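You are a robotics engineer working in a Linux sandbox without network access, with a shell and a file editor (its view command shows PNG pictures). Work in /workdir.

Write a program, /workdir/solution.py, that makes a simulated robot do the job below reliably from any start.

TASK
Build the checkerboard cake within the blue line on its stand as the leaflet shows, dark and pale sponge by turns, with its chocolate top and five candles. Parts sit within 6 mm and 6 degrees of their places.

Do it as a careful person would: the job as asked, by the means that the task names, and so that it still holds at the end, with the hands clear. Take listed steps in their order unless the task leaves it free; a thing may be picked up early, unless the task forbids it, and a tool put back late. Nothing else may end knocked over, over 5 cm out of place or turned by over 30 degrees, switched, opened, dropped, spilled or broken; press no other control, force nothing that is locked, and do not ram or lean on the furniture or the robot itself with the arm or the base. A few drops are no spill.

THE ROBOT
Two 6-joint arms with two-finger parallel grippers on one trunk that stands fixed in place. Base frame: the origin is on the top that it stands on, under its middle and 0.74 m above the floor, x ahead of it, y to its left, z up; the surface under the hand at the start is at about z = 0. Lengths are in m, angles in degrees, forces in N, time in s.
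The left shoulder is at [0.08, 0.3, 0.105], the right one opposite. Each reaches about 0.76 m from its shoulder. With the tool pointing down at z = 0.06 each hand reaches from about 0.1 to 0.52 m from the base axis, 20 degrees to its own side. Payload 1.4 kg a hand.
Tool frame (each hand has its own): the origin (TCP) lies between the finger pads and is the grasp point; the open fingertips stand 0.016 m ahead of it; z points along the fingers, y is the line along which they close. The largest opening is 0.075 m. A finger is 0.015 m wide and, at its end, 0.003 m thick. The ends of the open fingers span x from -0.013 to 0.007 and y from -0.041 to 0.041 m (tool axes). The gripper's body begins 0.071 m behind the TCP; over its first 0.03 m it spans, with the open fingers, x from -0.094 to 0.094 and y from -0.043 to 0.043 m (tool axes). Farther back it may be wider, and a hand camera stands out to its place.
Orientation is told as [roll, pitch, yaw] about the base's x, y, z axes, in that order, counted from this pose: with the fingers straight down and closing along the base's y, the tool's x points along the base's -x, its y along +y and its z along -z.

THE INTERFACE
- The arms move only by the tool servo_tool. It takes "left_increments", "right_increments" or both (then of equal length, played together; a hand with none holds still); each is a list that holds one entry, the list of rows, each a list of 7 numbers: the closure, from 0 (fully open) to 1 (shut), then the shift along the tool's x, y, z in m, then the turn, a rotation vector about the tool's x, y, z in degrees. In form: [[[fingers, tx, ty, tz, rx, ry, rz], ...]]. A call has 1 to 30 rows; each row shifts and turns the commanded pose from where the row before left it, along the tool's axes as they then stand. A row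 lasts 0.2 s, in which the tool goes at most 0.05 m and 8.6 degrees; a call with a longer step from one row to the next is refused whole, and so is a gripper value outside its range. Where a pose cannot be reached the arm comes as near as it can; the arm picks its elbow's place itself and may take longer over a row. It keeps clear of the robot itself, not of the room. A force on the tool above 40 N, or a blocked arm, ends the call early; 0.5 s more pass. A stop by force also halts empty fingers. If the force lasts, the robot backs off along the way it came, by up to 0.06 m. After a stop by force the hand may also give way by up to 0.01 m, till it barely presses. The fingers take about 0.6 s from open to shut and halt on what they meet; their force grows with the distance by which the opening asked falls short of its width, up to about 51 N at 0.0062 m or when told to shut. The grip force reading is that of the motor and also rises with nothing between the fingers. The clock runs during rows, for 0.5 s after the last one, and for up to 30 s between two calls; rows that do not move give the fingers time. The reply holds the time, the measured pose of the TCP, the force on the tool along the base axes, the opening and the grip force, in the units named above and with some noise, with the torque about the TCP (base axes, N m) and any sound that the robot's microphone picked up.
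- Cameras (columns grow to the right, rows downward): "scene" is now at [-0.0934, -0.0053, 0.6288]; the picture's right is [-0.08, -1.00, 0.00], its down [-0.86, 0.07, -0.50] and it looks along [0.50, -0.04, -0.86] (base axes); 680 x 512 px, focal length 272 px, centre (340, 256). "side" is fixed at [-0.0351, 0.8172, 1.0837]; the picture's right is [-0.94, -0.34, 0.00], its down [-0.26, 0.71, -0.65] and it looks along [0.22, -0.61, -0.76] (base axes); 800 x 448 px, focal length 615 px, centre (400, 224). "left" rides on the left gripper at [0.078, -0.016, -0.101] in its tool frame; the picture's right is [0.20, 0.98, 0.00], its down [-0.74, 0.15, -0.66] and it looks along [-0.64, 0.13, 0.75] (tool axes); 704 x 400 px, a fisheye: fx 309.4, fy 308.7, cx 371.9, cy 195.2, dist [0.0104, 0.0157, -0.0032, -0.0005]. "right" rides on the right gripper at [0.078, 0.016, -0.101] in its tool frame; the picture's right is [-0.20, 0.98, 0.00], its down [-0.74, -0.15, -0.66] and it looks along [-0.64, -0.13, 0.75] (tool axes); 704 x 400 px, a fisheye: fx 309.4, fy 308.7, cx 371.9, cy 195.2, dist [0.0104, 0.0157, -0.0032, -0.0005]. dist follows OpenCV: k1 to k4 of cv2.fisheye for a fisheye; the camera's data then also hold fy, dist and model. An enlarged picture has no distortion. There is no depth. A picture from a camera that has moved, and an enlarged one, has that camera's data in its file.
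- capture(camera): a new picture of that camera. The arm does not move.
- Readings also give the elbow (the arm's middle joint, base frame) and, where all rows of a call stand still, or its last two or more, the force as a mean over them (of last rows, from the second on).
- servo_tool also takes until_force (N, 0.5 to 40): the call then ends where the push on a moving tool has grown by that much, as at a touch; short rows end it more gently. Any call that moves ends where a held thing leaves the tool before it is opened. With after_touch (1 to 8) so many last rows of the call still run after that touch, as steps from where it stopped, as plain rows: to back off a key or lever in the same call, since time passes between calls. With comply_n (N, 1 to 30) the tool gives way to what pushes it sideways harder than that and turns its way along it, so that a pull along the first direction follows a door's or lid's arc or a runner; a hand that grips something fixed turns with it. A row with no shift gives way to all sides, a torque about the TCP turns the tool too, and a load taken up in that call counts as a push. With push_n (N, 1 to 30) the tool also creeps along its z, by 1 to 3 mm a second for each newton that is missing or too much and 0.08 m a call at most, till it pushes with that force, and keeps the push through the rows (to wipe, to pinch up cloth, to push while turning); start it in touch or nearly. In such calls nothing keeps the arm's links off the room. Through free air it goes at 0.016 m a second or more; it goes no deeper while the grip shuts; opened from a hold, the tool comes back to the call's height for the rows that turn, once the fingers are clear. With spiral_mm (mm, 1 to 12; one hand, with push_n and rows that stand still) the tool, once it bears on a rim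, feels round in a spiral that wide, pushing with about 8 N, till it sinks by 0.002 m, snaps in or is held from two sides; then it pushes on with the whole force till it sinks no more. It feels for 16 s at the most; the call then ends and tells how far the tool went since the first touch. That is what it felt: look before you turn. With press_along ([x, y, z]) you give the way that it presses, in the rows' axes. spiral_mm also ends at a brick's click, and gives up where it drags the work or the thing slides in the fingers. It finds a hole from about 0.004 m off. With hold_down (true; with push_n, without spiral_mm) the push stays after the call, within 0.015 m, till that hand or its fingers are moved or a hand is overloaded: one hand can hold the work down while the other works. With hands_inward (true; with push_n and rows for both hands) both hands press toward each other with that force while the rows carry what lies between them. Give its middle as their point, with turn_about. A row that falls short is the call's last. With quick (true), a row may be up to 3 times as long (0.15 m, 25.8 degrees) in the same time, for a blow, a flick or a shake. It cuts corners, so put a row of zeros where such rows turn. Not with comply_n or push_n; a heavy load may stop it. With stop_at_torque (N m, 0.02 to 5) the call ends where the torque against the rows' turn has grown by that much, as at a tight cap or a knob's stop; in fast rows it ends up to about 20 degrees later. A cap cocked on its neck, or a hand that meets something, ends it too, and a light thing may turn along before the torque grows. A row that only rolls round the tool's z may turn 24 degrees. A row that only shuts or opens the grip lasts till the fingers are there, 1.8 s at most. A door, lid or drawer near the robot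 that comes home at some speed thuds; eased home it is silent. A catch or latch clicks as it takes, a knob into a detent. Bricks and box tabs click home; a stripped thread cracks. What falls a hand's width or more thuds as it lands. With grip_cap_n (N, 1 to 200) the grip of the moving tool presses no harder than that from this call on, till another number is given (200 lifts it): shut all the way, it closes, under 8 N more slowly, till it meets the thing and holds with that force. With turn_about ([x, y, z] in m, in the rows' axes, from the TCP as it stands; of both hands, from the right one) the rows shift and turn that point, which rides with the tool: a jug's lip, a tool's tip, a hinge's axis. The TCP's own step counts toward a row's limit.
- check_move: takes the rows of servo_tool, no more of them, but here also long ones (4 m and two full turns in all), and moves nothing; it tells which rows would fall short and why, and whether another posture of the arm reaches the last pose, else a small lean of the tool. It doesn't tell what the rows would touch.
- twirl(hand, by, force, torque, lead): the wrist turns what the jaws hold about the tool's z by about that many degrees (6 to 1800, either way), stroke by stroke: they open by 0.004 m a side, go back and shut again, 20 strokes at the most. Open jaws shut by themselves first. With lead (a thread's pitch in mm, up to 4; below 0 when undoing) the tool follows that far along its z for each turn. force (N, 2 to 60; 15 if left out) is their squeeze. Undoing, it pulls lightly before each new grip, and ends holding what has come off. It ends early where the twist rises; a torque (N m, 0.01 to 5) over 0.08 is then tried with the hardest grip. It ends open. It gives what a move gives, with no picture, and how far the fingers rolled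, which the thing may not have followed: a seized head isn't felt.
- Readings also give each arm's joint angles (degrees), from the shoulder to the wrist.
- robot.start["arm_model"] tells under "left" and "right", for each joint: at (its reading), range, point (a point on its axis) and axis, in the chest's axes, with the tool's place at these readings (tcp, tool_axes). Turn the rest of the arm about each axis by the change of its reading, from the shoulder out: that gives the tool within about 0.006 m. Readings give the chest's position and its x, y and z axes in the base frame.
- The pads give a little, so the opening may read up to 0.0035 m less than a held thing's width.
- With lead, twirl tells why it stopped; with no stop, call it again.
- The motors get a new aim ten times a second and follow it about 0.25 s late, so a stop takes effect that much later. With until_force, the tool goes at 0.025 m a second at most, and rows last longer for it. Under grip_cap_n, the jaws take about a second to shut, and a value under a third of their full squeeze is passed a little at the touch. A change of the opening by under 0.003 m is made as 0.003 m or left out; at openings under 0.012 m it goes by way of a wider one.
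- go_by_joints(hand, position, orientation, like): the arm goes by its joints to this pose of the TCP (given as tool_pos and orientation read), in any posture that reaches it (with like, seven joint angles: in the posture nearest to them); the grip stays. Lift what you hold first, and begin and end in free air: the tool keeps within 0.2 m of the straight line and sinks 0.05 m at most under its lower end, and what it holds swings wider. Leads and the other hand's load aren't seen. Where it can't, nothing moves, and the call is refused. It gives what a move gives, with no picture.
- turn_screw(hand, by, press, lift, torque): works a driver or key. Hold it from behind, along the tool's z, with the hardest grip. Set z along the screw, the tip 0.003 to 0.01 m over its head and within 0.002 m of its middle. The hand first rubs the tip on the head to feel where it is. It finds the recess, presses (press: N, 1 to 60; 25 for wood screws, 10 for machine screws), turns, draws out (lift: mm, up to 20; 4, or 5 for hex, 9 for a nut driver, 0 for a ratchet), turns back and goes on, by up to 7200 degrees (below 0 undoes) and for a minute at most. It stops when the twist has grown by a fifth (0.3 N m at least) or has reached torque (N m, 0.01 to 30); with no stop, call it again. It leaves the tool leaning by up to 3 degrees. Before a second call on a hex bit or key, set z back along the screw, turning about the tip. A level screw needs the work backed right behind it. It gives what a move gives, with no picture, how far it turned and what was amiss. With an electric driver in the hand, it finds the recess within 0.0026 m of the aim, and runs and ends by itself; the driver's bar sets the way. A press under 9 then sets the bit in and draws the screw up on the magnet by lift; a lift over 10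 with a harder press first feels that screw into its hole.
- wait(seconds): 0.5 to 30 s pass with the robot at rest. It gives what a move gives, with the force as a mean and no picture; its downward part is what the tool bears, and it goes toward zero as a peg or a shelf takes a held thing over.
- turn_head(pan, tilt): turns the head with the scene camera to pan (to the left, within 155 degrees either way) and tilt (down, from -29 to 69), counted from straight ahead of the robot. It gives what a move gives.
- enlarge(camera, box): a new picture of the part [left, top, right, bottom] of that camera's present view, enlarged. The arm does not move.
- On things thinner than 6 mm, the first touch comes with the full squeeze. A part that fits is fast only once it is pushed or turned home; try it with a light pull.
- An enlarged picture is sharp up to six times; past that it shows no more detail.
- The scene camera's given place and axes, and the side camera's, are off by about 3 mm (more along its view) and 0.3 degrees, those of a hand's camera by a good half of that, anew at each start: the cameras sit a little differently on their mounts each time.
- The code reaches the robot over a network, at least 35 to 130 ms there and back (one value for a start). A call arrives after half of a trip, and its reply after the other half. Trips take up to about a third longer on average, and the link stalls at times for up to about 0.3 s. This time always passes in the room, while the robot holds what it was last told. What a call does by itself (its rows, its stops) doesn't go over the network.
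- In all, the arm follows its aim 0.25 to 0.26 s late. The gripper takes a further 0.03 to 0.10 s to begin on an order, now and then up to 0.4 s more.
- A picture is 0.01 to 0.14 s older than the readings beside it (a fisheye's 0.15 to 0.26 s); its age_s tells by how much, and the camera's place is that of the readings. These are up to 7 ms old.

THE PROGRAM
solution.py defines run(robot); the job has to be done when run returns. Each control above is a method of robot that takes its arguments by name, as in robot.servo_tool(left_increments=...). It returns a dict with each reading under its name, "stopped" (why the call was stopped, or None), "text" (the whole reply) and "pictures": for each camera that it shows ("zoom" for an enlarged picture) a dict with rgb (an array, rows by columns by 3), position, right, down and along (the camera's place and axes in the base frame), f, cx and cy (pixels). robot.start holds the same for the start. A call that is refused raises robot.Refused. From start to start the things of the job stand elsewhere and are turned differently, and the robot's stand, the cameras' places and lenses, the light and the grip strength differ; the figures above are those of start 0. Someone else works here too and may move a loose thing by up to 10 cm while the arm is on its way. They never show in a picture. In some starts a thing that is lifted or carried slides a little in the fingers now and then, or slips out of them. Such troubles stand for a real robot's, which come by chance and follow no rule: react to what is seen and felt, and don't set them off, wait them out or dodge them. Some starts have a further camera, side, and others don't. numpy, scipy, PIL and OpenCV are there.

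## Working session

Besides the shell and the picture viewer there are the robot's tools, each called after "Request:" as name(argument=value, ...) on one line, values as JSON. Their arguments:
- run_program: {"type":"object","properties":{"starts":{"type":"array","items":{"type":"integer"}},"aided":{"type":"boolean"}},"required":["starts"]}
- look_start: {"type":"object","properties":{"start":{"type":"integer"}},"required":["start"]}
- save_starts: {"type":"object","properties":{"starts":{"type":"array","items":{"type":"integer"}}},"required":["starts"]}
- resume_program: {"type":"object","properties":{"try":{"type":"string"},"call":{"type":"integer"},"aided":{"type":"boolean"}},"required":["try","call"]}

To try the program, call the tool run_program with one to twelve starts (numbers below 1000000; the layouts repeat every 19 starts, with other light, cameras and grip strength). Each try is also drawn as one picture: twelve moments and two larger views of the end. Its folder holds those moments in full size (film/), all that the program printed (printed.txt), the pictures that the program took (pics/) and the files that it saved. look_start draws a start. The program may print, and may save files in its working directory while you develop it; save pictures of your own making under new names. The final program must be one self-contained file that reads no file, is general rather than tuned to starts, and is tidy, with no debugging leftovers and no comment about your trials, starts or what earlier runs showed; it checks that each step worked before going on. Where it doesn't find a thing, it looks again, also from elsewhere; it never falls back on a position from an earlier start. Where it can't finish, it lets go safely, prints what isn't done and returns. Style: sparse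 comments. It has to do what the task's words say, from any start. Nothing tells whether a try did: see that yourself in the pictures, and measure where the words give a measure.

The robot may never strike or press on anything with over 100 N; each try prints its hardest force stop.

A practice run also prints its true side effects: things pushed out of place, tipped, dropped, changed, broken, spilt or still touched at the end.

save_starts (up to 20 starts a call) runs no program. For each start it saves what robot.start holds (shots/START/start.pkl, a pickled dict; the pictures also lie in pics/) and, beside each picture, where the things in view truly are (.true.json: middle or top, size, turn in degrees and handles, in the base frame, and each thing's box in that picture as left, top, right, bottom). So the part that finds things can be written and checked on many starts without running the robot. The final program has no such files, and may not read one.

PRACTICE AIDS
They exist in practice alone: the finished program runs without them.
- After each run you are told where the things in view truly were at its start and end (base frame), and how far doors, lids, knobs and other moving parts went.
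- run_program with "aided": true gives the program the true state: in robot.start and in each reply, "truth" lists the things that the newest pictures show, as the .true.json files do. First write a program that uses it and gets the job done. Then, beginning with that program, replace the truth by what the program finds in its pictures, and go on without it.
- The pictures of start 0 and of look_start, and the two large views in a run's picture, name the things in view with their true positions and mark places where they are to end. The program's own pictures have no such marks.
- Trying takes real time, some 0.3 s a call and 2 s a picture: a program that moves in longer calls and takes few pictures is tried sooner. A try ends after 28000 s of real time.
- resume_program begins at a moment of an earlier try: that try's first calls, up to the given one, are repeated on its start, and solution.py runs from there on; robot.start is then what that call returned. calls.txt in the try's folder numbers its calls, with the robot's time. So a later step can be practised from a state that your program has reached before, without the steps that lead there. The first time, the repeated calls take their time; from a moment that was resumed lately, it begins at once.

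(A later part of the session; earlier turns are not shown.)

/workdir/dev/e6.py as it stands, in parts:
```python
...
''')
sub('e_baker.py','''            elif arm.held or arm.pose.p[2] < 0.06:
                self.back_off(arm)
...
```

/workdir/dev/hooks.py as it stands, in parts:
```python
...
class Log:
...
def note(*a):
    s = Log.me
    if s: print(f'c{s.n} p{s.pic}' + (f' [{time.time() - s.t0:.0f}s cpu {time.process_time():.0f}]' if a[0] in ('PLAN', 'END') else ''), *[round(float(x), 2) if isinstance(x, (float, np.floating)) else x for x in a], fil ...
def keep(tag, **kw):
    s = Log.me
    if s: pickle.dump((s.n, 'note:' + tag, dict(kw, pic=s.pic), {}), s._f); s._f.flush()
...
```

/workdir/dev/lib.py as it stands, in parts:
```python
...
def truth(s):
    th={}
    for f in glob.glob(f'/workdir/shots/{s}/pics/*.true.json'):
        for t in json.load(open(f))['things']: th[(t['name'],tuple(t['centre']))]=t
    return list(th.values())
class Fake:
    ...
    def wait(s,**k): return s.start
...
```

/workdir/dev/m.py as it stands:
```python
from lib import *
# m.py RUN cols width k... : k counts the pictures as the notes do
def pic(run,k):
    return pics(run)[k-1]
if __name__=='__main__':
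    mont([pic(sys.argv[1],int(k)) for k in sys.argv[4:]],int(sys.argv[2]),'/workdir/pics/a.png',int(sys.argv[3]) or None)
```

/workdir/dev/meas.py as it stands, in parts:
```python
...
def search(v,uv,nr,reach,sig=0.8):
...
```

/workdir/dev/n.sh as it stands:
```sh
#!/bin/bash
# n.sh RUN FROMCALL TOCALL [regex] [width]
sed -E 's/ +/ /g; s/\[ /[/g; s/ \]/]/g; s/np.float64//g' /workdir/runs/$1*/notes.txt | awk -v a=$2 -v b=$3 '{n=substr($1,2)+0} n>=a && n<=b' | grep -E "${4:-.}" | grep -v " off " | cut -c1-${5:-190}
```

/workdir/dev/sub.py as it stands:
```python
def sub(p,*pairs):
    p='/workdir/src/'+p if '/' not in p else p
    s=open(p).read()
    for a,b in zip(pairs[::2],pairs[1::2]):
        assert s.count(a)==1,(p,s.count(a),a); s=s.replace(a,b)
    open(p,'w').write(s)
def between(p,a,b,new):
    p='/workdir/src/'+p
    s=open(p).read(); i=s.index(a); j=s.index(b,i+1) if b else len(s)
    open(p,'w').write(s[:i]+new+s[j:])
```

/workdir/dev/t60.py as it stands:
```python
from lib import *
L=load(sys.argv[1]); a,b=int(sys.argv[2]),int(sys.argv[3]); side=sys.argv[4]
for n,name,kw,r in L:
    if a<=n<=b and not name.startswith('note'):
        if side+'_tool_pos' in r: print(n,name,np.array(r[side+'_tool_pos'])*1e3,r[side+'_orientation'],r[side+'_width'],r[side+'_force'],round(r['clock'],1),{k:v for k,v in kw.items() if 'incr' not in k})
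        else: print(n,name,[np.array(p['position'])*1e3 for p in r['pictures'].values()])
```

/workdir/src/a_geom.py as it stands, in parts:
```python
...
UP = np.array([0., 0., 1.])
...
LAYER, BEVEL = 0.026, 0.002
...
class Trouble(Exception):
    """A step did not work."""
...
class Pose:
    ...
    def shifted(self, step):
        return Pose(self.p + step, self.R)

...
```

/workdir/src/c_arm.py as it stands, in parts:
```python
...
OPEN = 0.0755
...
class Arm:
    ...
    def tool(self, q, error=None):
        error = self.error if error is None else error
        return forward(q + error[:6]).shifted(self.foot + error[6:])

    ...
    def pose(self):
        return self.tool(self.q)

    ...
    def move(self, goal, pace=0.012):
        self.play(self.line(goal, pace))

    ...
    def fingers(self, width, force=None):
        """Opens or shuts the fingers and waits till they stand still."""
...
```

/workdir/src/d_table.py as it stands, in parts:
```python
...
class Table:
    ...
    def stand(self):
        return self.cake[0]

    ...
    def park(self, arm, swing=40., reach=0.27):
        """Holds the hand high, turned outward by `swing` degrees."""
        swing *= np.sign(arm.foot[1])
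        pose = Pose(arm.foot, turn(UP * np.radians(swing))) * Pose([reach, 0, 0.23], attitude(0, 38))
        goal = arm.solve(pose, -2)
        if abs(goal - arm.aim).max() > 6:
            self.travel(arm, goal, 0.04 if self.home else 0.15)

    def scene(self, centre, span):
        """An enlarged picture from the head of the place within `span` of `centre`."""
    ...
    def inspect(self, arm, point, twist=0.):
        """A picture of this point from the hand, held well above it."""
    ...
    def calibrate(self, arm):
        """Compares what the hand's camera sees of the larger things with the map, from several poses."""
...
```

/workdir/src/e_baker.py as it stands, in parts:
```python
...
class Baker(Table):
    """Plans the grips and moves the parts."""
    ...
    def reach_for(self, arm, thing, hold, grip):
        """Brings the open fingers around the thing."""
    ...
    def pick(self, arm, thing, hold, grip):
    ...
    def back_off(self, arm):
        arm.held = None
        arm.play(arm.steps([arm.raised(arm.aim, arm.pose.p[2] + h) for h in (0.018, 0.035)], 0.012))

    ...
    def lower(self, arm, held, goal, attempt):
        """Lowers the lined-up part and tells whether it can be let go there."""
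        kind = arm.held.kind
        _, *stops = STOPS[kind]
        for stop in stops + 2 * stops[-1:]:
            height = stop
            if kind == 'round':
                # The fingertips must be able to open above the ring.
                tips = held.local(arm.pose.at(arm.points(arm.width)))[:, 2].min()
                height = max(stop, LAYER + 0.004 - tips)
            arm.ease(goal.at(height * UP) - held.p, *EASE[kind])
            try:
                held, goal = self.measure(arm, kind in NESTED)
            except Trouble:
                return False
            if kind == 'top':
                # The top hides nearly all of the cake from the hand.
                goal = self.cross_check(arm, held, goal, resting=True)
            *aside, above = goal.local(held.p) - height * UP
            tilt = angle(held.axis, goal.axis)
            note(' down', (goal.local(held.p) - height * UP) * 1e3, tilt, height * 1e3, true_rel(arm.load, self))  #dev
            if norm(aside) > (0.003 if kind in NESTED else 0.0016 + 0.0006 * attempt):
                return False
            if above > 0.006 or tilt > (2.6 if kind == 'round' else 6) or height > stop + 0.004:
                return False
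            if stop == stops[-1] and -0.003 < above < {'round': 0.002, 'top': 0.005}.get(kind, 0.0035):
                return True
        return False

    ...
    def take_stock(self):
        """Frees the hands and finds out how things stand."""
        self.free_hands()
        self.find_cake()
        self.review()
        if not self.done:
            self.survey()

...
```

```bash
cd /workdir; bash dev/n.sh 034_start28 315 375 "PLAN|TEXT|TROUBLE|gripped|held|slid|survey" 150 | head -14; echo; bash dev/n.sh 027_start8 315 365 "PLAN|TEXT|TROUBLE|gripped|held|slid|survey" 150 | head -14; echo; grep -h " slid? " runs/038*/notes.txt runs/041*/notes.txt | wc -l; cd dev; cat > t62.py <<'EOF'
import re,glob
for f in sorted(glob.glob('/workdir/runs/03[48]*/notes.txt')+glob.glob('/workdir/runs/04*/notes.txt')):
    kind='';out=[];first=False
    for l in open(f):
        if 'PLAN' in l: kind=' '.join(l.split('PLAN')[1].split()[:2]); first=0
        m=re.search(r' held \S+ \S+ \[([^\]]*)\]',l)
        if m:
            v=[float(x) for x in m.group(1).split()]; first+=1
            d=sum(x*x for x in v)**.5
            if d>3.5 and first<=2: out.append(f'{kind}#{first}:{d:.0f}')
    print(f[14:25],out)
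EOF
python3 t62.py
```

```text
c318 p124 [1093s cpu 37] PLAN dark top right 1.02 lean 24.0 None
c328 p128 gripped 34.3 1.6
c330 p129 held 0.74 118.53 [-0.4 -0.6 0.8] [2.1 -0.1] [0.4 0.3 0.3] 33.8 0.9 | true [438. -449. 44.] t1 miss [-2.3 -5.6 1.2]
c330 p129 slid 0.98 0.02
c331 p129 TEXT stopped in row 18 (right hand): the held thing left the tool; the commanded pose is now the measured one ['heard: thud']
c331 p129 TROUBLE the right arm was stopped: stopped in row 18 (right hand): the held thing left the tool; the commanded pose is now the measured one
c340 p132 survey 0 0 91.01
c340 p132 [1146s cpu 39] PLAN dark top right 0.38 lean 20.0 None
c350 p136 gripped 33.3 2.7
c353 p137 held 0.78 123.82 [-0.2 -1. 0.7] [2. 0.4] [0.4 0.2 0.3] 33.3 0.88 | true [458. -289. 48.] t1 miss [0.2 -5.1 -0.4]
c353 p137 slid 1.26 0.73
c355 p138 held 0.74 103.45 [1. 0.1 1.2] [1.4 0.9] [0.5 0.2 0.4] 33.3 0.87 | true [414. -124. 160.] t1 miss [-1.8 -4.8 1.4]
c360 p139 slid? 0.79 99.3 [((0.79), 99), ((0.4), 50), ((0.79), 99), ((0.33), 32), ((0.32), 40), ((0.21), 18), ((0.21), 26)]
c360 p139 held 0.79 99.3 [1.3 0. 3.] [0.5 0.1] [0.5 0.3 0.4] 33.3 0.87 | true [415. -120. 147.] t0 miss [-1.1 -5.1 0.9]

c316 p123 held 0.72 53.66 [-0. -0.2 -0.] [-0.1 0.2] [0.4 0.2 0.3] 37.2 0.8 | true [414. -191. 150.] t1 miss [0.7 1.7 1.3]
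c318 p124 held 0.35 13.88 [0.1 -0.2 -0.] [-0.1 0.2] [0.5 0.3 0.4] 37.2 0.8 | true [414. -190. 136.] t1 miss [0.7 1.2 1.3]
c322 p125 [1188s cpu 41] PLAN dark top right 0.24 lean 16.0 None
c331 p128 gripped 35.3 2.9
c333 p129 held 0.91 142.58 [1.1 -0.9 1.] [2.9 -0.9] [0.2 0.3 0.3] 35.3 0.91 | true [436. -519. 41.] t1 miss [2.2 -1. 4.2]
c333 p129 slid [1.7 -0.3 2.2]
c334 p129 TEXT stopped in row 18 (right hand): the held thing left the tool; the commanded pose is now the measured one ['heard: thud']
c334 p129 TROUBLE the right arm was stopped: stopped in row 18 (right hand): the held thing left the tool; the commanded pose is now the measured one
c343 p132 survey 0 0 93.66
c343 p132 [1260s cpu 43] PLAN dark top right 0.5 lean 16.0 None
c353 p135 gripped 31.2 5.5
c355 p136 slid? 0.85 138.63 [((0.84), 137), ((0.87), 141), ((0.85), 138), ((0.46), 73), ((0.85), 138), ((0.14), 21), ((0.17), 29)]
c355 p136 held 0.85 138.63 [1. -1. -1.8] [3.1 -0.8] [0.2 0.3 0.3] 31.2 0.81 | true [456. -371. 45.] t1 miss [1.8 0.2 3.4]
c355 p136 slid [0.2 -0.9 -1.1]

101
034_start20 ['dark large#1:6']
034_start23 ['dark large#1:4']
034_start25 ['pale large#1:5', 'dark round#2:8']
034_start26 ['dark large#1:4', 'dark large#1:7']
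034_start27 ['pale small#1:4', 'pale large#1:6', 'dark large#1:7', 'dark large#1:9', 'dark top#2:6']
034_start28 ['dark large#1:4', 'pale large#1:4']
034_start29 ['pale large#1:4', 'pale large#2:5']
034_start30 ['candle right#1:7', 'candle right#1:8']
034_start31 []
034_start32 ['pale large#2:5']
034_start37 ['candle right#1:9']
034_start41 ['dark large#1:4', 'candle right#1:7']
038_start19 ['dark large#1:5', 'candle right#1:10']
038_start20 ['dark small#1:4', 'candle right#1:7']
038_start21 ['pale large#1:6']
038_start24 []
038_start29 ['pale large#1:4', 'dark small#1:4']
038_start31 []
038_start32 ['dark small#1:4', 'dark large#1:4', 'dark round#2:5', 'candle right#1:7', 'candle right#1:10']
038_start33 ['pale large#1:6', 'pale small#1:4']
038_start34 []
038_start35 []
038_start36 ['dark large#1:8', 'pale large#1:5']
038_start39 []
041_start50 ['candle right#1:7']
041_start51 ['dark small#1:4', 'candle right#1:7', 'candle right#1:8', 'candle right#1:8']
041_start57 ['dark large#1:4']
041_start58 ['dark small#1:5']
```

```bash
cd /workdir/dev; cat > t63.py <<'EOF'
import re,glob
for f in sorted(glob.glob('/workdir/runs/02[679]*/notes.txt')+glob.glob('/workdir/runs/03[48]*/notes.txt')+glob.glob('/workdir/runs/04*/notes.txt')):
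    kind='';out=[];k=0
    for l in open(f):
        if 'PLAN' in l: kind=l.split('PLAN')[1]; k=0
        if ' top ' not in kind: continue
        if 'gripped' in l: out.append('| lean '+kind.split('lean')[1].split()[0]+' w'+' F'.join(l.split()[3:5]))
        m=re.search(r' held \S+ \S+ \[([^\]]*)\]',l)
        if m:
            v=[float(x) for x in m.group(1).split()]; k+=1
            if k<=2: out.append('%s'%v)
        if 'left the tool' in l and 'TEXT' in l: out.append('LEFT '+l.split('row')[1].split()[0])
    if out: print(f[14:25],*out)
EOF
python3 t63.py | cut -c1-170; cat x_dent.py | head -30
```

```text
026_start0/ | lean 20.0 w33.0 F2.3 [0.9, 0.3, -1.6] [0.3, 0.1, -0.4]
026_start8/ | lean 16.0 w34.6 F2.7 [0.6, -1.6, -0.7] [2.5, -0.1, 8.4] LEFT 5
027_start0/ | lean 20.0 w34.6 F2.7 [-0.1, -1.9, -2.1] [-0.0, -0.0, -0.0]
027_start14 | lean 20.0 w32.2 F4.3 [0.6, -0.2, -1.9] [-0.3, -0.2, 0.4]
027_start17 | lean 16.0 w34.5 F1.7 [1.6, 0.2, 1.0] [0.5, -0.3, 3.6]
027_start3/ | lean 28.0 w32.0 F3.5 [1.4, -0.9, -2.7] [-0.3, -0.1, 0.2] | lean 24.0 w33.3 F2.8 [1.8, -0.6, -1.6] [0.2, 0.1, -0.1]
027_start5/ | lean 20.0 w31.4 F5.5 [1.1, -0.9, -2.0] [-0.3, -0.2, 0.4]
027_start7/ | lean 20.0 w34.2 F2.1 [0.8, -0.1, -1.1] [0.3, 0.0, -0.4] | lean 20.0 w30.7 F6.5 [1.3, -0.4, -1.2] [0.1, 0.0, -0.1] | lean 20.0 w31.9 F3.8 [1.9, 0.0, -2.3] [0
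027_start8/ | lean 16.0 w35.3 F2.9 [1.1, -0.9, 1.0] LEFT 18 | lean 16.0 w31.2 F5.5 [1.0, -1.0, -1.8] [-0.6, -0.2, 0.6]
029_start0/ | lean 20.0 w34.6 F2.2 [-0.8, -1.1, 0.4] [0.5, 0.1, -0.6]
029_start12 | lean 24.0 w31.6 F4.1 [-0.3, -2.6, -0.1] [0.2, 0.1, -0.2]
029_start17 | lean 16.0 w31.5 F5.1 [-0.5, -0.6, -0.3] [0.4, 0.2, -0.4]
029_start2/ | lean 16.0 w36.0 F1.8 [-0.6, -2.8, 0.3] [2.0, 0.2, 5.0] | lean 12.0 w34.3 F1.9 [-0.8, -1.1, 0.1] [-0.0, -0.0, 0.1]
029_start3/ | lean 28.0 w31.0 F5.8 [-0.6, -0.8, -0.3] [0.4, 0.2, -0.5]
029_start5/ | lean 20.0 w33.6 F2.6 [-0.7, -2.0, -0.2] [1.3, 0.1, 1.9]
034_start23 | lean 28.0 w33.1 F2.9 [-0.3, -2.6, 0.2] [0.4, 0.1, -0.5]
034_start25 | lean 16.0 w32.6 F3.4 [-0.7, -0.4, 0.1] [1.5, 0.0, 2.4]
034_start26 | lean 24.0 w31.1 F5.7 [-0.7, 0.6, -0.0] [0.1, -0.1, -0.1]
034_start27 | lean 20.0 w36.0 F2.3 [-0.3, -0.8, 2.0] [1.8, -0.1, 5.3] | lean 16.0 w34.2 F1.7 [0.4, -0.2, 2.2] [0.3, -0.1, 2.0]
034_start28 | lean 24.0 w34.3 F1.6 [-0.4, -0.6, 0.8] LEFT 18 | lean 20.0 w33.3 F2.7 [-0.2, -1.0, 0.7] [1.0, 0.1, 1.2]
034_start30 | lean 24.0 w34.0 F2.5 [0.5, -1.0, 2.5] [0.1, 0.0, -0.2]
034_start37 | lean 24.0 w33.8 F2.2 [-0.6, -0.8, -0.2] [0.1, 0.0, -0.2]
034_start41 | lean 28.0 w34.2 F1.8 [-0.9, -0.5, -0.1] [0.4, 0.1, -0.5]
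038_start19 | lean 24.0 w33.2 F1.9 [-1.0, -1.6, 0.0] [0.2, 0.0, -0.3]
038_start20 | lean 28.0 w33.6 F3.0 [-0.6, -3.1, 0.0] [0.4, 0.1, -0.5]
038_start21 | lean 16.0 w34.0 F2.6 [-0.1, 0.1, 0.6] [1.2, 0.0, 3.2]
038_start24 | lean 20.0 w32.7 F3.7 [-0.6, 0.8, 0.4] [0.3, 0.1, -0.3] | lean 20.0 w31.5 F4.7 [-0.3, -0.7, -0.1] [-0.0, -0.0, 0.1]
038_start29 | lean 20.0 w32.2 F3.7 [-1.0, -0.9, 0.1] [1.7, -0.2, 1.6]
038_start31 | lean 24.0 w31.4 F4.7 [-0.8, -1.0, 0.1] [0.3, 0.1, -0.4]
038_start32 | lean 24.0 w31.0 F5.3 [-0.6, 0.8, -0.5] [0.3, 0.1, -0.4]
038_start33 | lean 20.0 w35.4 F3.0 [0.1, 0.7, 1.2] [0.2, 0.0, -0.2]
038_start34 | lean 20.0 w33.3 F2.5 [0.2, 0.1, -0.1] [0.6, 0.1, 0.4]
038_start35 | lean 16.0 w34.8 F1.6 [-0.5, 0.2, 1.0] [0.3, 0.0, -0.3] | lean 24.0 w34.1 F1.7 [-0.3, -0.1, 0.1] [0.1, 0.0, -0.1]
038_start36 | lean 20.0 w33.2 F4.0 [0.2, 0.4, -0.1] [0.3, 0.1, -0.3]
041_start50 | lean 24.0 w30.8 F5.5 [-0.8, -0.9, -0.0] [0.0, 0.1, -0.1]
041_start51 | lean 24.0 w34.0 F2.3 [0.5, -0.9, 2.8] [0.4, 0.0, -0.1]
041_start57 | lean 20.0 w34.0 F2.6 [-0.7, -0.4, 0.0] [0.4, 0.1, -0.5]
041_start58 | lean 28.0 w31.5 F4.4 [-0.2, -1.1, -0.5] [0.3, 0.2, -0.4]
@guarded
def run(robot):
    robot = Log(robot)
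    b = Baker(robot); b.take_stock()
    arm = b.arms[0]; b.calibrate(arm)
    S = {'A': (None, 0, 3), 'B': (None, 0, 4), 'C': (.045, .040, 200), 'D': (None, .039, 4), 'E': (.0445, 0, 4), 'F': (None, .0405, 200), 'G': (.0445, .039, 4)}
    for t, order in zip([t for t in b.loose if t.kind == 'round'], ('ADGBE', 'GEDAC', 'FCDGB')):
        opts = [(c + r[0], r[1]) for g, c in b.grips('round') for r in [b.approach(arm, t, t.pose, g, SPINS, .066)] if r]
        if not opts: continue
        try: b.reach_for(arm, t, min(opts, key=lambda o: o[0])[1])
        except Trouble as e: print(e); b.back_off(arm); continue
        line = []
        for s in order:
            pre, asked, cap = S[s]; out = []
            for k in range(4):
                if pre: arm.fingers(pre, 200)
                arm.fingers(asked, cap)
                F = robot.last['right_grip_force']; out.append('%.1f/%.1f' % (arm.width * 1e3, F))
                arm.fingers(.058, 200)
            line.append(s + ' ' + ' '.join(out))
        note('RES', ' | '.join(line))
        b.back_off(arm)
    b.park(arm)
```

```bash
cd /workdir/dev; cat > /tmp/ed2.py <<'EOF'
from sub import *
sub('e_baker.py',
"""                height = max(stop, LAYER + 0.004 - tips)
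""","""                height = max(stop, LAYER + 0.004 - tips)
                if height > stop + 0.004:
                    raise Trouble(f'the {arm.held} is held too low')
""",
"""(2.6 if kind == 'round' else 6) or height > stop + 0.004:""","""(2.6 if kind == 'round' else 6):""")
EOF
PYTHONPATH=/workdir/dev python3 /tmp/ed2.py
cat > x_top.py <<'EOF'
@guarded
def run(robot):
    robot = Log(robot)
    b = Baker(robot)
    b.take_stock()
    arm = b.arms[0]; b.calibrate(arm)
    def jaw(width, cap, n=4):
        r = robot.servo_tool(**{arm.side + '_increments': [[[float(1 - width / OPEN), 0, 0, 0, 0, 0, 0]] * n]}, grip_cap_n=cap)
        return r[arm.side + '_width'] * 1e3, r[arm.side + '_grip_force']
    thing = [t for t in b.loose if t.kind == 'top'][0]
    b.arms[1].sightings = []
    plan = b.plan(thing, thing.pose)
    if plan.arm is arm:
        b.reach_for(arm, thing, plan.hold, plan.grip)
        for k in range(12):
            jaw(0.058, 200.); cap = 5. if k % 2 else 6.; out = [jaw(0., cap), jaw(0., cap, 3)]
            while out[-1][0] > 32.8 and cap < 11:
                cap += 1; out.append(jaw(0., cap, 3))
            note('TOP', 5 if k % 2 else 6, ' '.join('%.1f/%.1f' % o for o in out))
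        jaw(0.058, 200.); arm.closure = 1 - 0.058 / OPEN; b.back_off(arm)
    candles = sorted((t for t in b.loose if t.kind == 'candle'), key=lambda t: t.pose.p[1])
    for k, thing in enumerate(candles[:4]):
        goal = Pose(b.stand.pose.p + [0, 0, 0.1])
        plan = b.plan(thing, goal)
        if plan.arm is not arm: continue
        b.pick(arm, thing, plan.hold, plan.grip)
        share, z = [(0.05, 0.02), (0.25, 0.1), (0.0, 0.0), (0.3, 0.12)][k]
        here = arm.tool(arm.aim)
        arm.move(here.shifted((goal.p - thing.pose.p) * [1, 1, 0] * share + z * UP), 0.02)
        arm.fingers(0.02, 200.); arm.held = None; b.back_off(arm)
    robot.wait(seconds=3)
    b.park(arm)
    for y in (0, 0.3, -0.3):
        v = b.scene(np.array([0.32, b.stand.pose.p[1] + y, 0.02]), 0.28); keep('view', n=v.number, p=v.pose.p, R=v.pose.R, gain=v.gain, truth=robot.truth)
    T = robot.truth['things'] if isinstance(robot.truth, dict) else robot.truth
    b.scene(np.array([0.32, b.stand.pose.p[1], 0.02]), 0.28)
    T = robot.truth['things'] if isinstance(robot.truth, dict) else robot.truth
    for t in [t for t in T if t['name'] == 'birthday candle' and t['tilt'] > 20]:
        note('LYING', {k: v for k, v in t.items() if k != 'name'})
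        p = np.array(t['centre'])
        v = b.scene(p, 0.07); keep('view', n=v.number, p=v.pose.p, R=v.pose.R, gain=v.gain, truth=t)
        with suppress(Trouble):
            v = b.inspect(arm, p); keep('view', n=v.number, p=v.pose.p, R=v.pose.R, gain=v.gain, truth=t)
            b.park(arm)
EOF
cd ..; python3 build.py x_top
```

```text
x_top 1654 lines
```

Request:
run_program(starts=[0,2,5,8,9,3], aided=true)

```text
start 0: the program ran to its end; ended at 303 s after 196 calls; force stops 0; side effects: none; picture: runs/042_start0/film.png
truly, at the start (base frame, m): cake stand middle [0.417, -0.07, 0.034], turned -90.0 degrees; chocolate sponge round middle [0.312, -0.23, 0.027], turned -90.0 degrees; small vanilla sponge ring middle [0.241, -0.476, 0.027], turned 3.0 degrees; large chocolate sponge ring middle [0.454, 0.29, 0.027], turned -90.0 degrees; vanilla sponge round middle [0.397, -0.253, 0.027], turned 139.0 degrees; small chocolate sponge ring middle [0.22, -0.331, 0.027], turned 63.0 degrees; large vanilla sponge ring middle [0.29, 0.29, 0.027], turned -90.0 degrees; chocolate sponge round middle [0.479, -0.214, 0.027], turned 159.0 degrees; small vanilla sponge ring middle [0.292, 0.13, 0.027], turned -90.0 degrees; large chocolate sponge ring middle [0.452, 0.125, 0.027], turned -90.0 degrees; chocolate cake top middle [0.442, -0.4, 0.026], turned -90.0 degrees; birthday candle middle [0.244, 0.01, 0.054], turned -90.0 degrees; birthday candle middle [0.244, -0.035, 0.054], turned -90.0 degrees; birthday candle middle [0.244, -0.08, 0.054], turned -90.0 degrees; birthday candle middle [0.244, -0.125, 0.054], turned -90.0 degrees; birthday candle middle [0.244, -0.17, 0.054], turned -90.0 degrees
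truly, at the end (base frame, m): cake stand middle [0.417, -0.07, 0.034], turned -90.0 degrees; chocolate sponge round middle [0.312, -0.23, 0.027], turned -90.0 degrees; small vanilla sponge ring middle [0.241, -0.476, 0.027], turned 3.0 degrees; large chocolate sponge ring middle [0.454, 0.29, 0.027], turned -90.0 degrees; vanilla sponge round middle [0.397, -0.253, 0.027], turned 139.0 degrees; small chocolate sponge ring middle [0.22, -0.331, 0.027], turned 63.0 degrees; large vanilla sponge ring middle [0.29, 0.29, 0.027], turned -90.0 degrees; chocolate sponge round middle [0.479, -0.214, 0.027], turned 158.0 degrees; small vanilla sponge ring middle [0.292, 0.13, 0.027], turned -90.0 degrees; large chocolate sponge ring middle [0.452, 0.125, 0.027], turned -90.0 degrees; chocolate cake top middle [0.441, -0.4, 0.026], turned -89.0 degrees; birthday candle middle [0.244, 0.01, 0.054], turned -90.0 degrees; birthday candle middle [0.287, -0.051, 0.028], turned -104.0 degrees; birthday candle middle [0.244, -0.08, 0.054], turned -82.0 degrees; birthday candle middle [0.292, -0.071, 0.018], turned -4.0 degrees; birthday candle middle [0.262, -0.203, 0.018], turned 0.0 degrees

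start 2: the program ran to its end; ended at 91 s after 48 calls; force stops 0; side effects: cake topper is still touched; picture: runs/042_start2/film.png
truly, at the start (base frame, m): cake stand middle [0.416, -0.23, 0.034], turned -90.0 degrees; chocolate sponge round middle [0.31, -0.389, 0.027], turned -90.0 degrees; small vanilla sponge ring middle [0.214, -0.625, 0.027], turned -96.0 degrees; large chocolate sponge ring middle [0.454, 0.13, 0.027], turned -90.0 degrees; vanilla sponge round middle [0.395, -0.389, 0.027], turned -90.0 degrees; small chocolate sponge ring middle [0.221, -0.487, 0.027], turned -84.0 degrees; large vanilla sponge ring middle [0.29, 0.131, 0.027], turned -90.0 degrees; chocolate sponge round middle [0.48, -0.39, 0.027], turned -90.0 degrees; small vanilla sponge ring middle [0.291, -0.029, 0.027], turned -90.0 degrees; large chocolate sponge ring middle [0.451, -0.035, 0.027], turned -90.0 degrees; chocolate cake top middle [0.44, -0.56, 0.026], turned -90.0 degrees; birthday candle middle [0.243, -0.149, 0.054], turned -90.0 degrees; birthday candle middle [0.243, -0.194, 0.054], turned -90.0 degrees; birthday candle middle [0.243, -0.239, 0.054], turned -90.0 degrees; birthday candle middle [0.243, -0.284, 0.054], turned -90.0 degrees; birthday candle middle [0.243, -0.329, 0.054], turned -90.0 degrees
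truly, at the end (base frame, m): cake stand middle [0.416, -0.23, 0.034], turned -90.0 degrees; chocolate sponge round middle [0.31, -0.389, 0.027], turned -90.0 degrees; small vanilla sponge ring middle [0.214, -0.625, 0.027], turned -96.0 degrees; large chocolate sponge ring middle [0.454, 0.13, 0.027], turned -90.0 degrees; vanilla sponge round middle [0.395, -0.39, 0.027], turned -90.0 degrees; small chocolate sponge ring middle [0.221, -0.487, 0.027], turned -84.0 degrees; large vanilla sponge ring middle [0.29, 0.131, 0.027], turned -90.0 degrees; chocolate sponge round middle [0.48, -0.39, 0.027], turned -90.0 degrees; small vanilla sponge ring middle [0.291, -0.029, 0.027], turned -90.0 degrees; large chocolate sponge ring middle [0.451, -0.035, 0.027], turned -90.0 degrees; chocolate cake top middle [0.44, -0.56, 0.025], turned -90.0 degrees; birthday candle middle [0.243, -0.149, 0.054], turned -90.0 degrees; birthday candle middle [0.243, -0.194, 0.054], turned -90.0 degrees; birthday candle middle [0.243, -0.239, 0.054], turned -90.0 degrees; birthday candle middle [0.243, -0.284, 0.054], turned -90.0 degrees; birthday candle middle [0.243, -0.329, 0.054], turned -90.0 degrees
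CRASH Trouble('the fingers are not around the dark top') 1186

start 5: the program ran to its end; ended at 296 s after 193 calls; force stops 0; side effects: none; picture: runs/042_start5/film.png
truly, at the start (base frame, m): cake stand middle [0.417, -0.27, 0.034], turned -90.0 degrees; chocolate sponge round middle [0.312, -0.43, 0.027], turned -90.0 degrees; small vanilla sponge ring middle [0.254, -0.676, 0.027], turned -161.0 degrees; large chocolate sponge ring middle [0.454, 0.09, 0.027], turned -90.0 degrees; vanilla sponge round middle [0.397, -0.43, 0.027], turned -90.0 degrees; small chocolate sponge ring middle [0.164, -0.53, 0.013], turned 160.0 degrees; large vanilla sponge ring middle [0.29, 0.09, 0.027], turned -90.0 degrees; chocolate sponge round middle [0.482, -0.43, 0.027], turned -90.0 degrees; small vanilla sponge ring middle [0.292, -0.07, 0.027], turned -90.0 degrees; large chocolate sponge ring middle [0.452, -0.075, 0.027], turned -90.0 degrees; chocolate cake top middle [0.442, -0.6, 0.026], turned -90.0 degrees; birthday candle middle [0.244, -0.19, 0.054], turned -90.0 degrees; birthday candle middle [0.244, -0.235, 0.054], turned -90.0 degrees; birthday candle middle [0.244, -0.28, 0.054], turned -90.0 degrees; birthday candle middle [0.244, -0.325, 0.054], turned -90.0 degrees; birthday candle middle [0.244, -0.37, 0.054], turned -90.0 degrees
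truly, at the end (base frame, m): cake stand middle [0.417, -0.27, 0.034], turned -90.0 degrees; chocolate sponge round middle [0.312, -0.43, 0.027], turned -90.0 degrees; small vanilla sponge ring middle [0.254, -0.676, 0.027], turned -161.0 degrees; large chocolate sponge ring middle [0.454, 0.09, 0.027], turned -90.0 degrees; vanilla sponge round middle [0.397, -0.43, 0.027], turned -90.0 degrees; small chocolate sponge ring middle [0.164, -0.53, 0.013], turned 160.0 degrees; large vanilla sponge ring middle [0.29, 0.09, 0.027], turned -90.0 degrees; chocolate sponge round middle [0.482, -0.43, 0.027], turned -90.0 degrees; small vanilla sponge ring middle [0.292, -0.07, 0.027], turned -90.0 degrees; large chocolate sponge ring middle [0.452, -0.075, 0.027], turned -90.0 degrees; chocolate cake top middle [0.441, -0.601, 0.026], turned -90.0 degrees; birthday candle middle [0.244, -0.19, 0.054], turned -90.0 degrees; birthday candle middle [0.3, -0.247, 0.049], turned -90.0 degrees; birthday candle middle [0.244, -0.28, 0.054], turned -97.0 degrees; birthday candle middle [0.302, -0.275, 0.018], turned -23.0 degrees; birthday candle middle [0.252, -0.365, 0.069], turned -90.0 degrees

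start 8: the program ran to its end; ended at 286 s after 184 calls; force stops 0; side effects: none; picture: runs/042_start8/film.png
truly, at the start (base frame, m): cake stand middle [0.415, -0.191, 0.034], turned -90.0 degrees; chocolate sponge round middle [0.31, -0.351, 0.027], turned -90.0 degrees; small vanilla sponge ring middle [0.19, -0.579, 0.023], turned -89.0 degrees; large chocolate sponge ring middle [0.452, 0.169, 0.027], turned -90.0 degrees; vanilla sponge round middle [0.389, -0.38, 0.027], turned -60.0 degrees; small chocolate sponge ring middle [0.166, -0.431, 0.02], turned 11.0 degrees; large vanilla sponge ring middle [0.288, 0.169, 0.027], turned -90.0 degrees; chocolate sponge round middle [0.467, -0.329, 0.027], turned -167.0 degrees; small vanilla sponge ring middle [0.29, 0.009, 0.027], turned -90.0 degrees; large chocolate sponge ring middle [0.45, 0.004, 0.027], turned -90.0 degrees; chocolate cake top middle [0.439, -0.521, 0.026], turned -90.0 degrees; birthday candle middle [0.242, -0.111, 0.054], turned -90.0 degrees; birthday candle middle [0.242, -0.156, 0.054], turned -90.0 degrees; birthday candle middle [0.242, -0.201, 0.054], turned -90.0 degrees; birthday candle middle [0.242, -0.246, 0.054], turned -90.0 degrees; birthday candle middle [0.242, -0.291, 0.054], turned -90.0 degrees
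truly, at the end (base frame, m): cake stand middle [0.415, -0.191, 0.034], turned -90.0 degrees; chocolate sponge round middle [0.31, -0.351, 0.027], turned -90.0 degrees; small vanilla sponge ring middle [0.19, -0.579, 0.023], turned -89.0 degrees; large chocolate sponge ring middle [0.452, 0.169, 0.027], turned -90.0 degrees; vanilla sponge round middle [0.389, -0.38, 0.027], turned -60.0 degrees; small chocolate sponge ring middle [0.166, -0.431, 0.02], turned 11.0 degrees; large vanilla sponge ring middle [0.288, 0.169, 0.027], turned -90.0 degrees; chocolate sponge round middle [0.467, -0.329, 0.027], turned -167.0 degrees; small vanilla sponge ring middle [0.29, 0.009, 0.027], turned -90.0 degrees; large chocolate sponge ring middle [0.45, 0.004, 0.027], turned -90.0 degrees; chocolate cake top middle [0.44, -0.52, 0.026], turned -90.0 degrees; birthday candle middle [0.242, -0.111, 0.054], turned -90.0 degrees; birthday candle middle [0.294, -0.164, 0.049], turned -90.0 degrees; birthday candle middle [0.242, -0.2, 0.054], turned -95.0 degrees; birthday candle middle [0.283, -0.232, 0.049], turned -90.0 degrees; birthday candle middle [0.248, -0.286, 0.069], turned -91.0 degrees

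start 9: the program ran to its end; ended at 65 s after 35 calls; force stops 0; side effects: none; picture: runs/042_start9/film.png
truly, at the start (base frame, m): cake stand middle [0.417, -0.12, 0.034], turned -90.0 degrees; chocolate sponge round middle [0.312, -0.28, 0.027], turned -90.0 degrees; small vanilla sponge ring middle [0.24, -0.515, 0.027], turned 116.0 degrees; large chocolate sponge ring middle [0.454, 0.24, 0.027], turned -90.0 degrees; vanilla sponge round middle [0.386, -0.297, 0.027], turned -128.0 degrees; small chocolate sponge ring middle [0.277, -0.385, 0.027], turned -90.0 degrees; large vanilla sponge ring middle [0.29, 0.24, 0.027], turned -90.0 degrees; chocolate sponge round middle [0.485, -0.301, 0.027], turned 21.0 degrees; small vanilla sponge ring middle [0.292, 0.08, 0.027], turned -90.0 degrees; large chocolate sponge ring middle [0.452, 0.075, 0.027], turned -90.0 degrees; chocolate cake top middle [0.442, -0.45, 0.026], turned -90.0 degrees; birthday candle middle [0.244, -0.04, 0.054], turned -90.0 degrees; birthday candle middle [0.244, -0.085, 0.054], turned -90.0 degrees; birthday candle middle [0.244, -0.13, 0.054], turned -90.0 degrees; birthday candle middle [0.244, -0.175, 0.054], turned -90.0 degrees; birthday candle middle [0.244, -0.22, 0.054], turned -90.0 degrees
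truly, at the end (base frame, m): cake stand middle [0.355, -0.175, 0.034], turned -95.0 degrees; chocolate sponge round middle [0.312, -0.28, 0.027], turned -90.0 degrees; small vanilla sponge ring middle [0.24, -0.515, 0.027], turned 116.0 degrees; large chocolate sponge ring middle [0.454, 0.24, 0.027], turned -90.0 degrees; vanilla sponge round middle [0.386, -0.297, 0.027], turned -128.0 degrees; small chocolate sponge ring middle [0.277, -0.385, 0.027], turned -90.0 degrees; large vanilla sponge ring middle [0.29, 0.24, 0.027], turned -90.0 degrees; chocolate sponge round middle [0.485, -0.301, 0.027], turned 21.0 degrees; small vanilla sponge ring middle [0.292, 0.08, 0.027], turned -90.0 degrees; large chocolate sponge ring middle [0.452, 0.075, 0.027], turned -90.0 degrees; chocolate cake top middle [0.442, -0.45, 0.026], turned -90.0 degrees; birthday candle middle [0.244, -0.04, 0.054], turned -90.0 degrees; birthday candle middle [0.244, -0.085, 0.054], turned -90.0 degrees; birthday candle middle [0.244, -0.13, 0.054], turned -90.0 degrees; birthday candle middle [0.244, -0.175, 0.054], turned -90.0 degrees; birthday candle middle [0.244, -0.22, 0.054], turned -90.0 degrees
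CRASH Trouble('the stand has been moved') 1176

start 3: the program ran to its end; ended at 294 s after 195 calls; force stops 0; side effects: none; picture: runs/042_start3/film.png
truly, at the start (base frame, m): cake stand middle [0.416, -0.058, 0.034], turned -90.0 degrees; chocolate sponge round middle [0.311, -0.218, 0.027], turned -90.0 degrees; small vanilla sponge ring middle [0.223, -0.454, 0.027], turned -40.0 degrees; large chocolate sponge ring middle [0.453, 0.302, 0.027], turned -90.0 degrees; vanilla sponge round middle [0.373, -0.254, 0.027], turned 6.0 degrees; small chocolate sponge ring middle [0.276, -0.323, 0.027], turned -90.0 degrees; large vanilla sponge ring middle [0.289, 0.302, 0.027], turned -90.0 degrees; chocolate sponge round middle [0.484, -0.262, 0.027], turned -132.0 degrees; small vanilla sponge ring middle [0.291, 0.142, 0.027], turned -90.0 degrees; large chocolate sponge ring middle [0.451, 0.137, 0.027], turned -90.0 degrees; chocolate cake top middle [0.441, -0.388, 0.026], turned -90.0 degrees; birthday candle middle [0.243, 0.022, 0.054], turned -90.0 degrees; birthday candle middle [0.243, -0.023, 0.054], turned -90.0 degrees; birthday candle middle [0.243, -0.068, 0.054], turned -90.0 degrees; birthday candle middle [0.243, -0.113, 0.054], turned -90.0 degrees; birthday candle middle [0.243, -0.158, 0.054], turned -90.0 degrees
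truly, at the end (base frame, m): cake stand middle [0.416, -0.058, 0.034], turned -90.0 degrees; chocolate sponge round middle [0.311, -0.218, 0.027], turned -90.0 degrees; small vanilla sponge ring middle [0.223, -0.454, 0.027], turned -40.0 degrees; large chocolate sponge ring middle [0.453, 0.302, 0.027], turned -90.0 degrees; vanilla sponge round middle [0.373, -0.254, 0.027], turned 6.0 degrees; small chocolate sponge ring middle [0.276, -0.323, 0.027], turned -90.0 degrees; large vanilla sponge ring middle [0.289, 0.302, 0.027], turned -90.0 degrees; chocolate sponge round middle [0.484, -0.262, 0.027], turned -132.0 degrees; small vanilla sponge ring middle [0.291, 0.142, 0.027], turned -90.0 degrees; large chocolate sponge ring middle [0.451, 0.137, 0.027], turned -90.0 degrees; chocolate cake top middle [0.44, -0.389, 0.026], turned -87.0 degrees; birthday candle middle [0.243, 0.022, 0.054], turned -90.0 degrees; birthday candle middle [0.295, -0.033, 0.049], turned -90.0 degrees; birthday candle middle [0.243, -0.069, 0.054], turned -85.0 degrees; birthday candle middle [0.286, -0.101, 0.049], turned -87.0 degrees; birthday candle middle [0.293, -0.161, 0.018], turned -108.0 degrees
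```

```bash
cd /workdir; for s in 0 5 8 3; do echo == $s; grep -h TOP runs/042_start$s/notes.txt | cut -d' ' -f4-; done; grep -h LYING runs/042*/notes.txt | cut -c1-330;  sed -E 's/ +/ /g; s/\[ /[/g; s/ \]/]/g' runs/042_start2/notes.txt | grep -E "calibrated|off|locate" | cut -c1-170 | tail -22
```

```text
== 0
6 34.9/1.5 34.2/1.1 33.3/3.5 32.3/4.2
5 32.6/0.9 32.3/3.6
6 33.9/3.8 33.6/2.2 33.3/2.7 32.0/4.8
5 33.0/1.6 32.6/3.2
6 32.6/13.4 31.7/4.6
5 34.6/2.3 34.6/2.3 33.9/2.9 33.3/2.6 32.0/4.3
6 33.6/6.2 33.0/2.8 33.0/3.0 32.0/4.6
5 32.6/16.3 31.0/5.8
6 34.2/3.4 33.9/1.8 33.3/2.9 32.3/4.0
5 35.2/2.1 33.3/0.7 33.0/2.8 33.0/3.4 32.0/5.1
6 32.3/1.2 32.3/4.6
5 33.9/3.1 33.9/2.7 33.9/2.6 33.3/3.2 32.3/4.6
== 5
6 33.3/17.9 31.9/5.2
5 33.6/16.0 31.9/5.1
6 34.4/2.2 34.4/1.3 33.9/3.0 33.6/3.7 32.2/5.0
5 31.9/2.0 31.6/4.6
6 35.0/1.9 33.6/4.6 33.6/3.0 33.3/4.0 32.2/6.3
5 35.0/1.7 31.4/2.9
6 31.4/17.8 30.2/7.1
5 35.0/2.2 33.9/3.4 33.9/2.9 33.9/2.3 33.3/3.1 33.0/3.9 31.6/10.2
6 34.4/3.2 34.2/2.2 33.9/3.0 33.3/3.0 32.2/4.7
5 35.0/1.2 35.0/2.3 35.0/2.1 34.4/1.9 33.9/2.5 32.2/4.5
6 34.7/1.4 31.4/4.6
5 33.3/16.9 33.0/3.9 33.0/3.3 33.3/3.4 33.0/3.1 31.9/5.7
== 8
6 34.6/1.6 33.8/3.0 33.4/2.9 32.7/3.9
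5 34.2/4.2 33.8/2.0 33.8/2.6 33.4/3.6 32.7/3.6
6 33.8/14.5 31.5/4.0
5 35.0/2.7 34.6/2.1 34.6/1.5 33.8/2.0 33.4/3.3 31.9/4.8
6 33.4/20.2 32.3/3.2
5 33.1/3.5 33.1/2.9 33.1/2.8 33.1/3.0 32.7/4.0
6 33.4/0.9 33.1/3.1 33.1/3.3 32.7/4.1
5 33.4/0.7 31.5/5.2
6 34.6/3.0 34.2/2.0 33.8/2.9 33.1/4.3 31.9/5.4
5 33.4/0.3 31.5/4.8
6 34.2/1.2 34.2/2.0 33.8/2.8 33.1/3.6 31.9/5.3
5 34.6/14.6 34.2/1.9 34.2/1.6 33.8/3.7 33.4/5.4 32.3/6.0
== 3
6 33.5/9.5 32.5/3.5
5 34.5/2.4 34.5/1.8 34.5/1.8 33.5/2.8 32.8/4.0 31.8/6.3
6 35.0/1.0 31.8/2.9
5 33.5/12.7 32.3/3.6
6 34.0/2.7 34.0/2.3 33.5/2.5 32.8/3.5 31.8/4.9
5 33.5/3.6 33.5/2.4 33.5/2.2 33.5/2.5 32.8/3.6 31.8/5.6
6 34.5/2.6 34.5/1.7 34.0/2.2 33.0/4.1 32.0/5.1
5 33.5/14.5 33.5/2.4 33.5/2.7 33.5/3.2 32.8/3.4 31.8/5.0
6 34.5/1.5 34.5/2.0 34.0/2.4 33.3/5.6 32.0/4.7
5 34.8/1.8 32.0/1.5
6 34.5/2.0 34.5/1.9 34.0/3.0 33.0/4.3 32.0/4.8
5 33.3/1.0 33.0/3.0 33.0/3.2 33.0/3.1 32.5/3.8
c181 p59 LYING {'centre': [0.287, -0.051, 0.028], 'size': [0.008, 0.008, 0.07], 'yaw': -104.0, 'tilt': 72, 'foot_top_z': [0.012, 0.045]}
c186 p61 LYING {'centre': [0.292, -0.071, 0.018], 'size': [0.008, 0.008, 0.07], 'yaw': -4.0, 'tilt': 90, 'foot_top_z': [0.012, 0.024]}
c191 p63 LYING {'centre': [0.262, -0.203, 0.018], 'size': [0.008, 0.008, 0.07], 'yaw': 0.0, 'tilt': 90, 'foot_top_z': [0.012, 0.024]}
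c190 p59 LYING {'centre': [0.293, -0.161, 0.018], 'size': [0.008, 0.008, 0.07], 'yaw': -108.0, 'tilt': 90, 'foot_top_z': [0.012, 0.024]}
c188 p62 LYING {'centre': [0.302, -0.275, 0.018], 'size': [0.008, 0.008, 0.07], 'yaw': -23.0, 'tilt': 90, 'foot_top_z': [0.013, 0.023]}
c32 p18 calibrated right [1. 0. -1.5 4.6 -0.5 -1.1 6.6 1.4 0.7]
c36 p20 locate dark top 0.9 189.1 [0.2 -3.4 1.6] [0.7 0.2] [0.1 0.1 0.1] | true [440. -560. 26.] t0 miss [1. 1. 1.6]
c37 p20 off [0.1 0.5 -0.] [0. -0.1 0.1 -0.1 0.1 -0.] [0. 0. 0. 0. 0. 0.]
c38 p21 locate dark top 0.88 179.1 [0.3 0.7 -0.4] [0.7 0.2] [0.1 0.1 0.1] | true [440. -560. 26.] t0 miss [1.3 1.7 1.2]
c39 p21 off [-0.3 0. 4.5] [0. -0.5 -0.2 0.4 -0.1 0.1] [0. -0. 0. -0. 0. -0.]
c40 p21 off [-0.3 -0.3 4.] [-0. -0.6 0.2 -0. -0. 0.] [0. -0.3 -0.1 0.2 -0. 0.1]
c41 p21 off [0.2 -0.5 3.9] [-0. -0.1 -0.6 0.6 -0.1 -0.2] [0. -0.7 0. 0.2 -0. 0.1]
c42 p21 off [0.2 -0.4 3.7] [0. -0.4 -0.2 0.2 -0.1 0.1] [-0. -0.8 -0.4 0.6 -0.1 -0.]
c43 p22 locate dark top 0.68 139.21 [0.3 -0.8 -3.5] [0.7 0.1] [0.1 0.1 0.1] | true [440. -560. 25.] t0 miss [1.6 1. -1.3]
c44 p22 off [0. 0.3 6.7] [0.1 -0.6 -0.4 0.7 -0.1 -0.] [0. -1. -0.5 0.7 -0.1 0.]
c45 p22 off [-0.1 -0.3 6.1] [0. -0.6 -0.4 0.6 -0.2 -0.1] [0.1 -1.4 -0.7 1.1 -0.2 -0.]
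c46 p22 off [-0.3 -0.7 5.5] [-0.1 -0.4 -0.5 0.6 -0. 0.1] [0.1 -1.7 -1. 1.4 -0.3 -0.]
c47 p22 off [0.2 -0.2 5.2] [0. -0.5 -0.3 0.4 -0. 0.] [0. -2. -1.3 1.8 -0.3 0.]
c48 p23 locate dark top 0.59 121.14 [0. -0.3 -4.2] [0.8 0.1] [0.1 0.1 0.2] | true [440. -560. 25.] t0 miss [1.6 0.6 -5.5]
```

```bash
cd /workdir; grep -E "tips|PLAN|learn" runs/042_start2/notes.txt | cut -c1-140; cd dev; python3 t60.py 042_start2 36 48 right | cut -c1-130; python3 m.py 042_start2 2 700 20 21 22 23; ls /workdir/runs/042_start2/film | head -20
```

```text
c22 p13   learn stand 0.89 107.5 [6.8 0.5 1.8] [-2.2 -0.7]
c22 p13   learn dark round 1.0 57.0 [13.3 -2.1  0.4] [-2.2 -0.3]
c22 p13   learn pale round 0.97 103.0 [10.9 -1.8 -1.6] [-3.5  1.4]
c22 p13   learn dark top 0.72 168.55 [12.2 -2.2 -3.2] [-2.3 -0.7]
c24 p14   learn stand 0.9 115.63 [-2.1  2.1  0.8] [-0.5  0.2]
c24 p14   learn dark large ring 0.97 102.0 [1.8 2.5 0.9] [-0.4 -0.1]
c24 p14   learn dark large ring 0.98 119.15 [1.9 5.4 0.1] [-0.5 -0.1]
c26 p15   learn dark top 0.95 214.36 [-3.8 -6.6  0.1] [-0.   0.8]
c28 p16   learn dark top 0.94 213.3 [-0.4 -1.2  0.4] [0.5 0.6]
c30 p17   learn dark large ring 0.99 171.0 [-0.7  3.9  1.8] [-0.  -0.2]
c32 p18   learn dark large ring 0.98 167.0 [-1.   3.1  1.4] [ 0.2 -0.1]
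c32 p18   learn dark large ring 0.95 126.0 [-1.7  4.7  1.7] [ 0.3 -0.2]
c32 p18   tips [-4.1 -2.9  6.8] [np.float64(0.36), np.float64(0.36)]
36 capture [array([ 366.6, -498.5,  146.5])]
37 servo_tool [ 440.8 -572.6   60.8] [-0.2, -14.7, -35.5] 0.0581 [-1.4, 0.7, -0.5] 67.9 {}
38 capture [array([ 368.3, -501. ,  137.1])]
39 servo_tool [ 439.9 -572.1   38.9] [-0.4, -14.9, -35.2] 0.0581 [-2.2, 2.2, 0.9] 71.3 {}
40 servo_tool [ 439.9 -572.4   38.5] [-0.3, -15.1, -35.4] 0.0581 [-0.3, 0.3, 4.2] 74.1 {}
41 servo_tool [ 440.4 -572.6   38.3] [-0.3, -14.8, -35.6] 0.0581 [-0.9, 0.1, 3.4] 76.8 {}
42 servo_tool [ 440.4 -572.5   38.2] [-0.4, -15.0, -35.3] 0.0581 [-2.5, 1.6, 3.9] 79.6 {}
43 capture [array([ 367.5, -500.8,  113.9])]
44 servo_tool [ 440.5 -572.6   37.7] [-0.4, -15.0, -35.4] 0.0581 [0.4, 0.1, 6.6] 82.5 {}
45 servo_tool [ 440.3 -573.2   37.1] [-0.4, -15.0, -35.5] 0.0581 [-1.9, 2.1, 5.2] 85.2 {}
46 servo_tool [ 440.1 -573.6   36.4] [-0.3, -14.9, -35.4] 0.0578 [-4.1, 3.6, 7.3] 88.0 {}
47 servo_tool [ 440.6 -573.1   36.2] [-0.3, -15.0, -35.4] 0.0578 [-1.7, 1.3, 8.5] 90.7 {}
48 capture [array([ 367.6, -501.3,  112. ])]
00_0s.png
01_7s.png
02_21s.png
03_27s.png
04_35s.png
05_42s.png
06_54s.png
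07_63s.png
08_71s.png
09_77s.png
10_88s.png
11_91s.png
```

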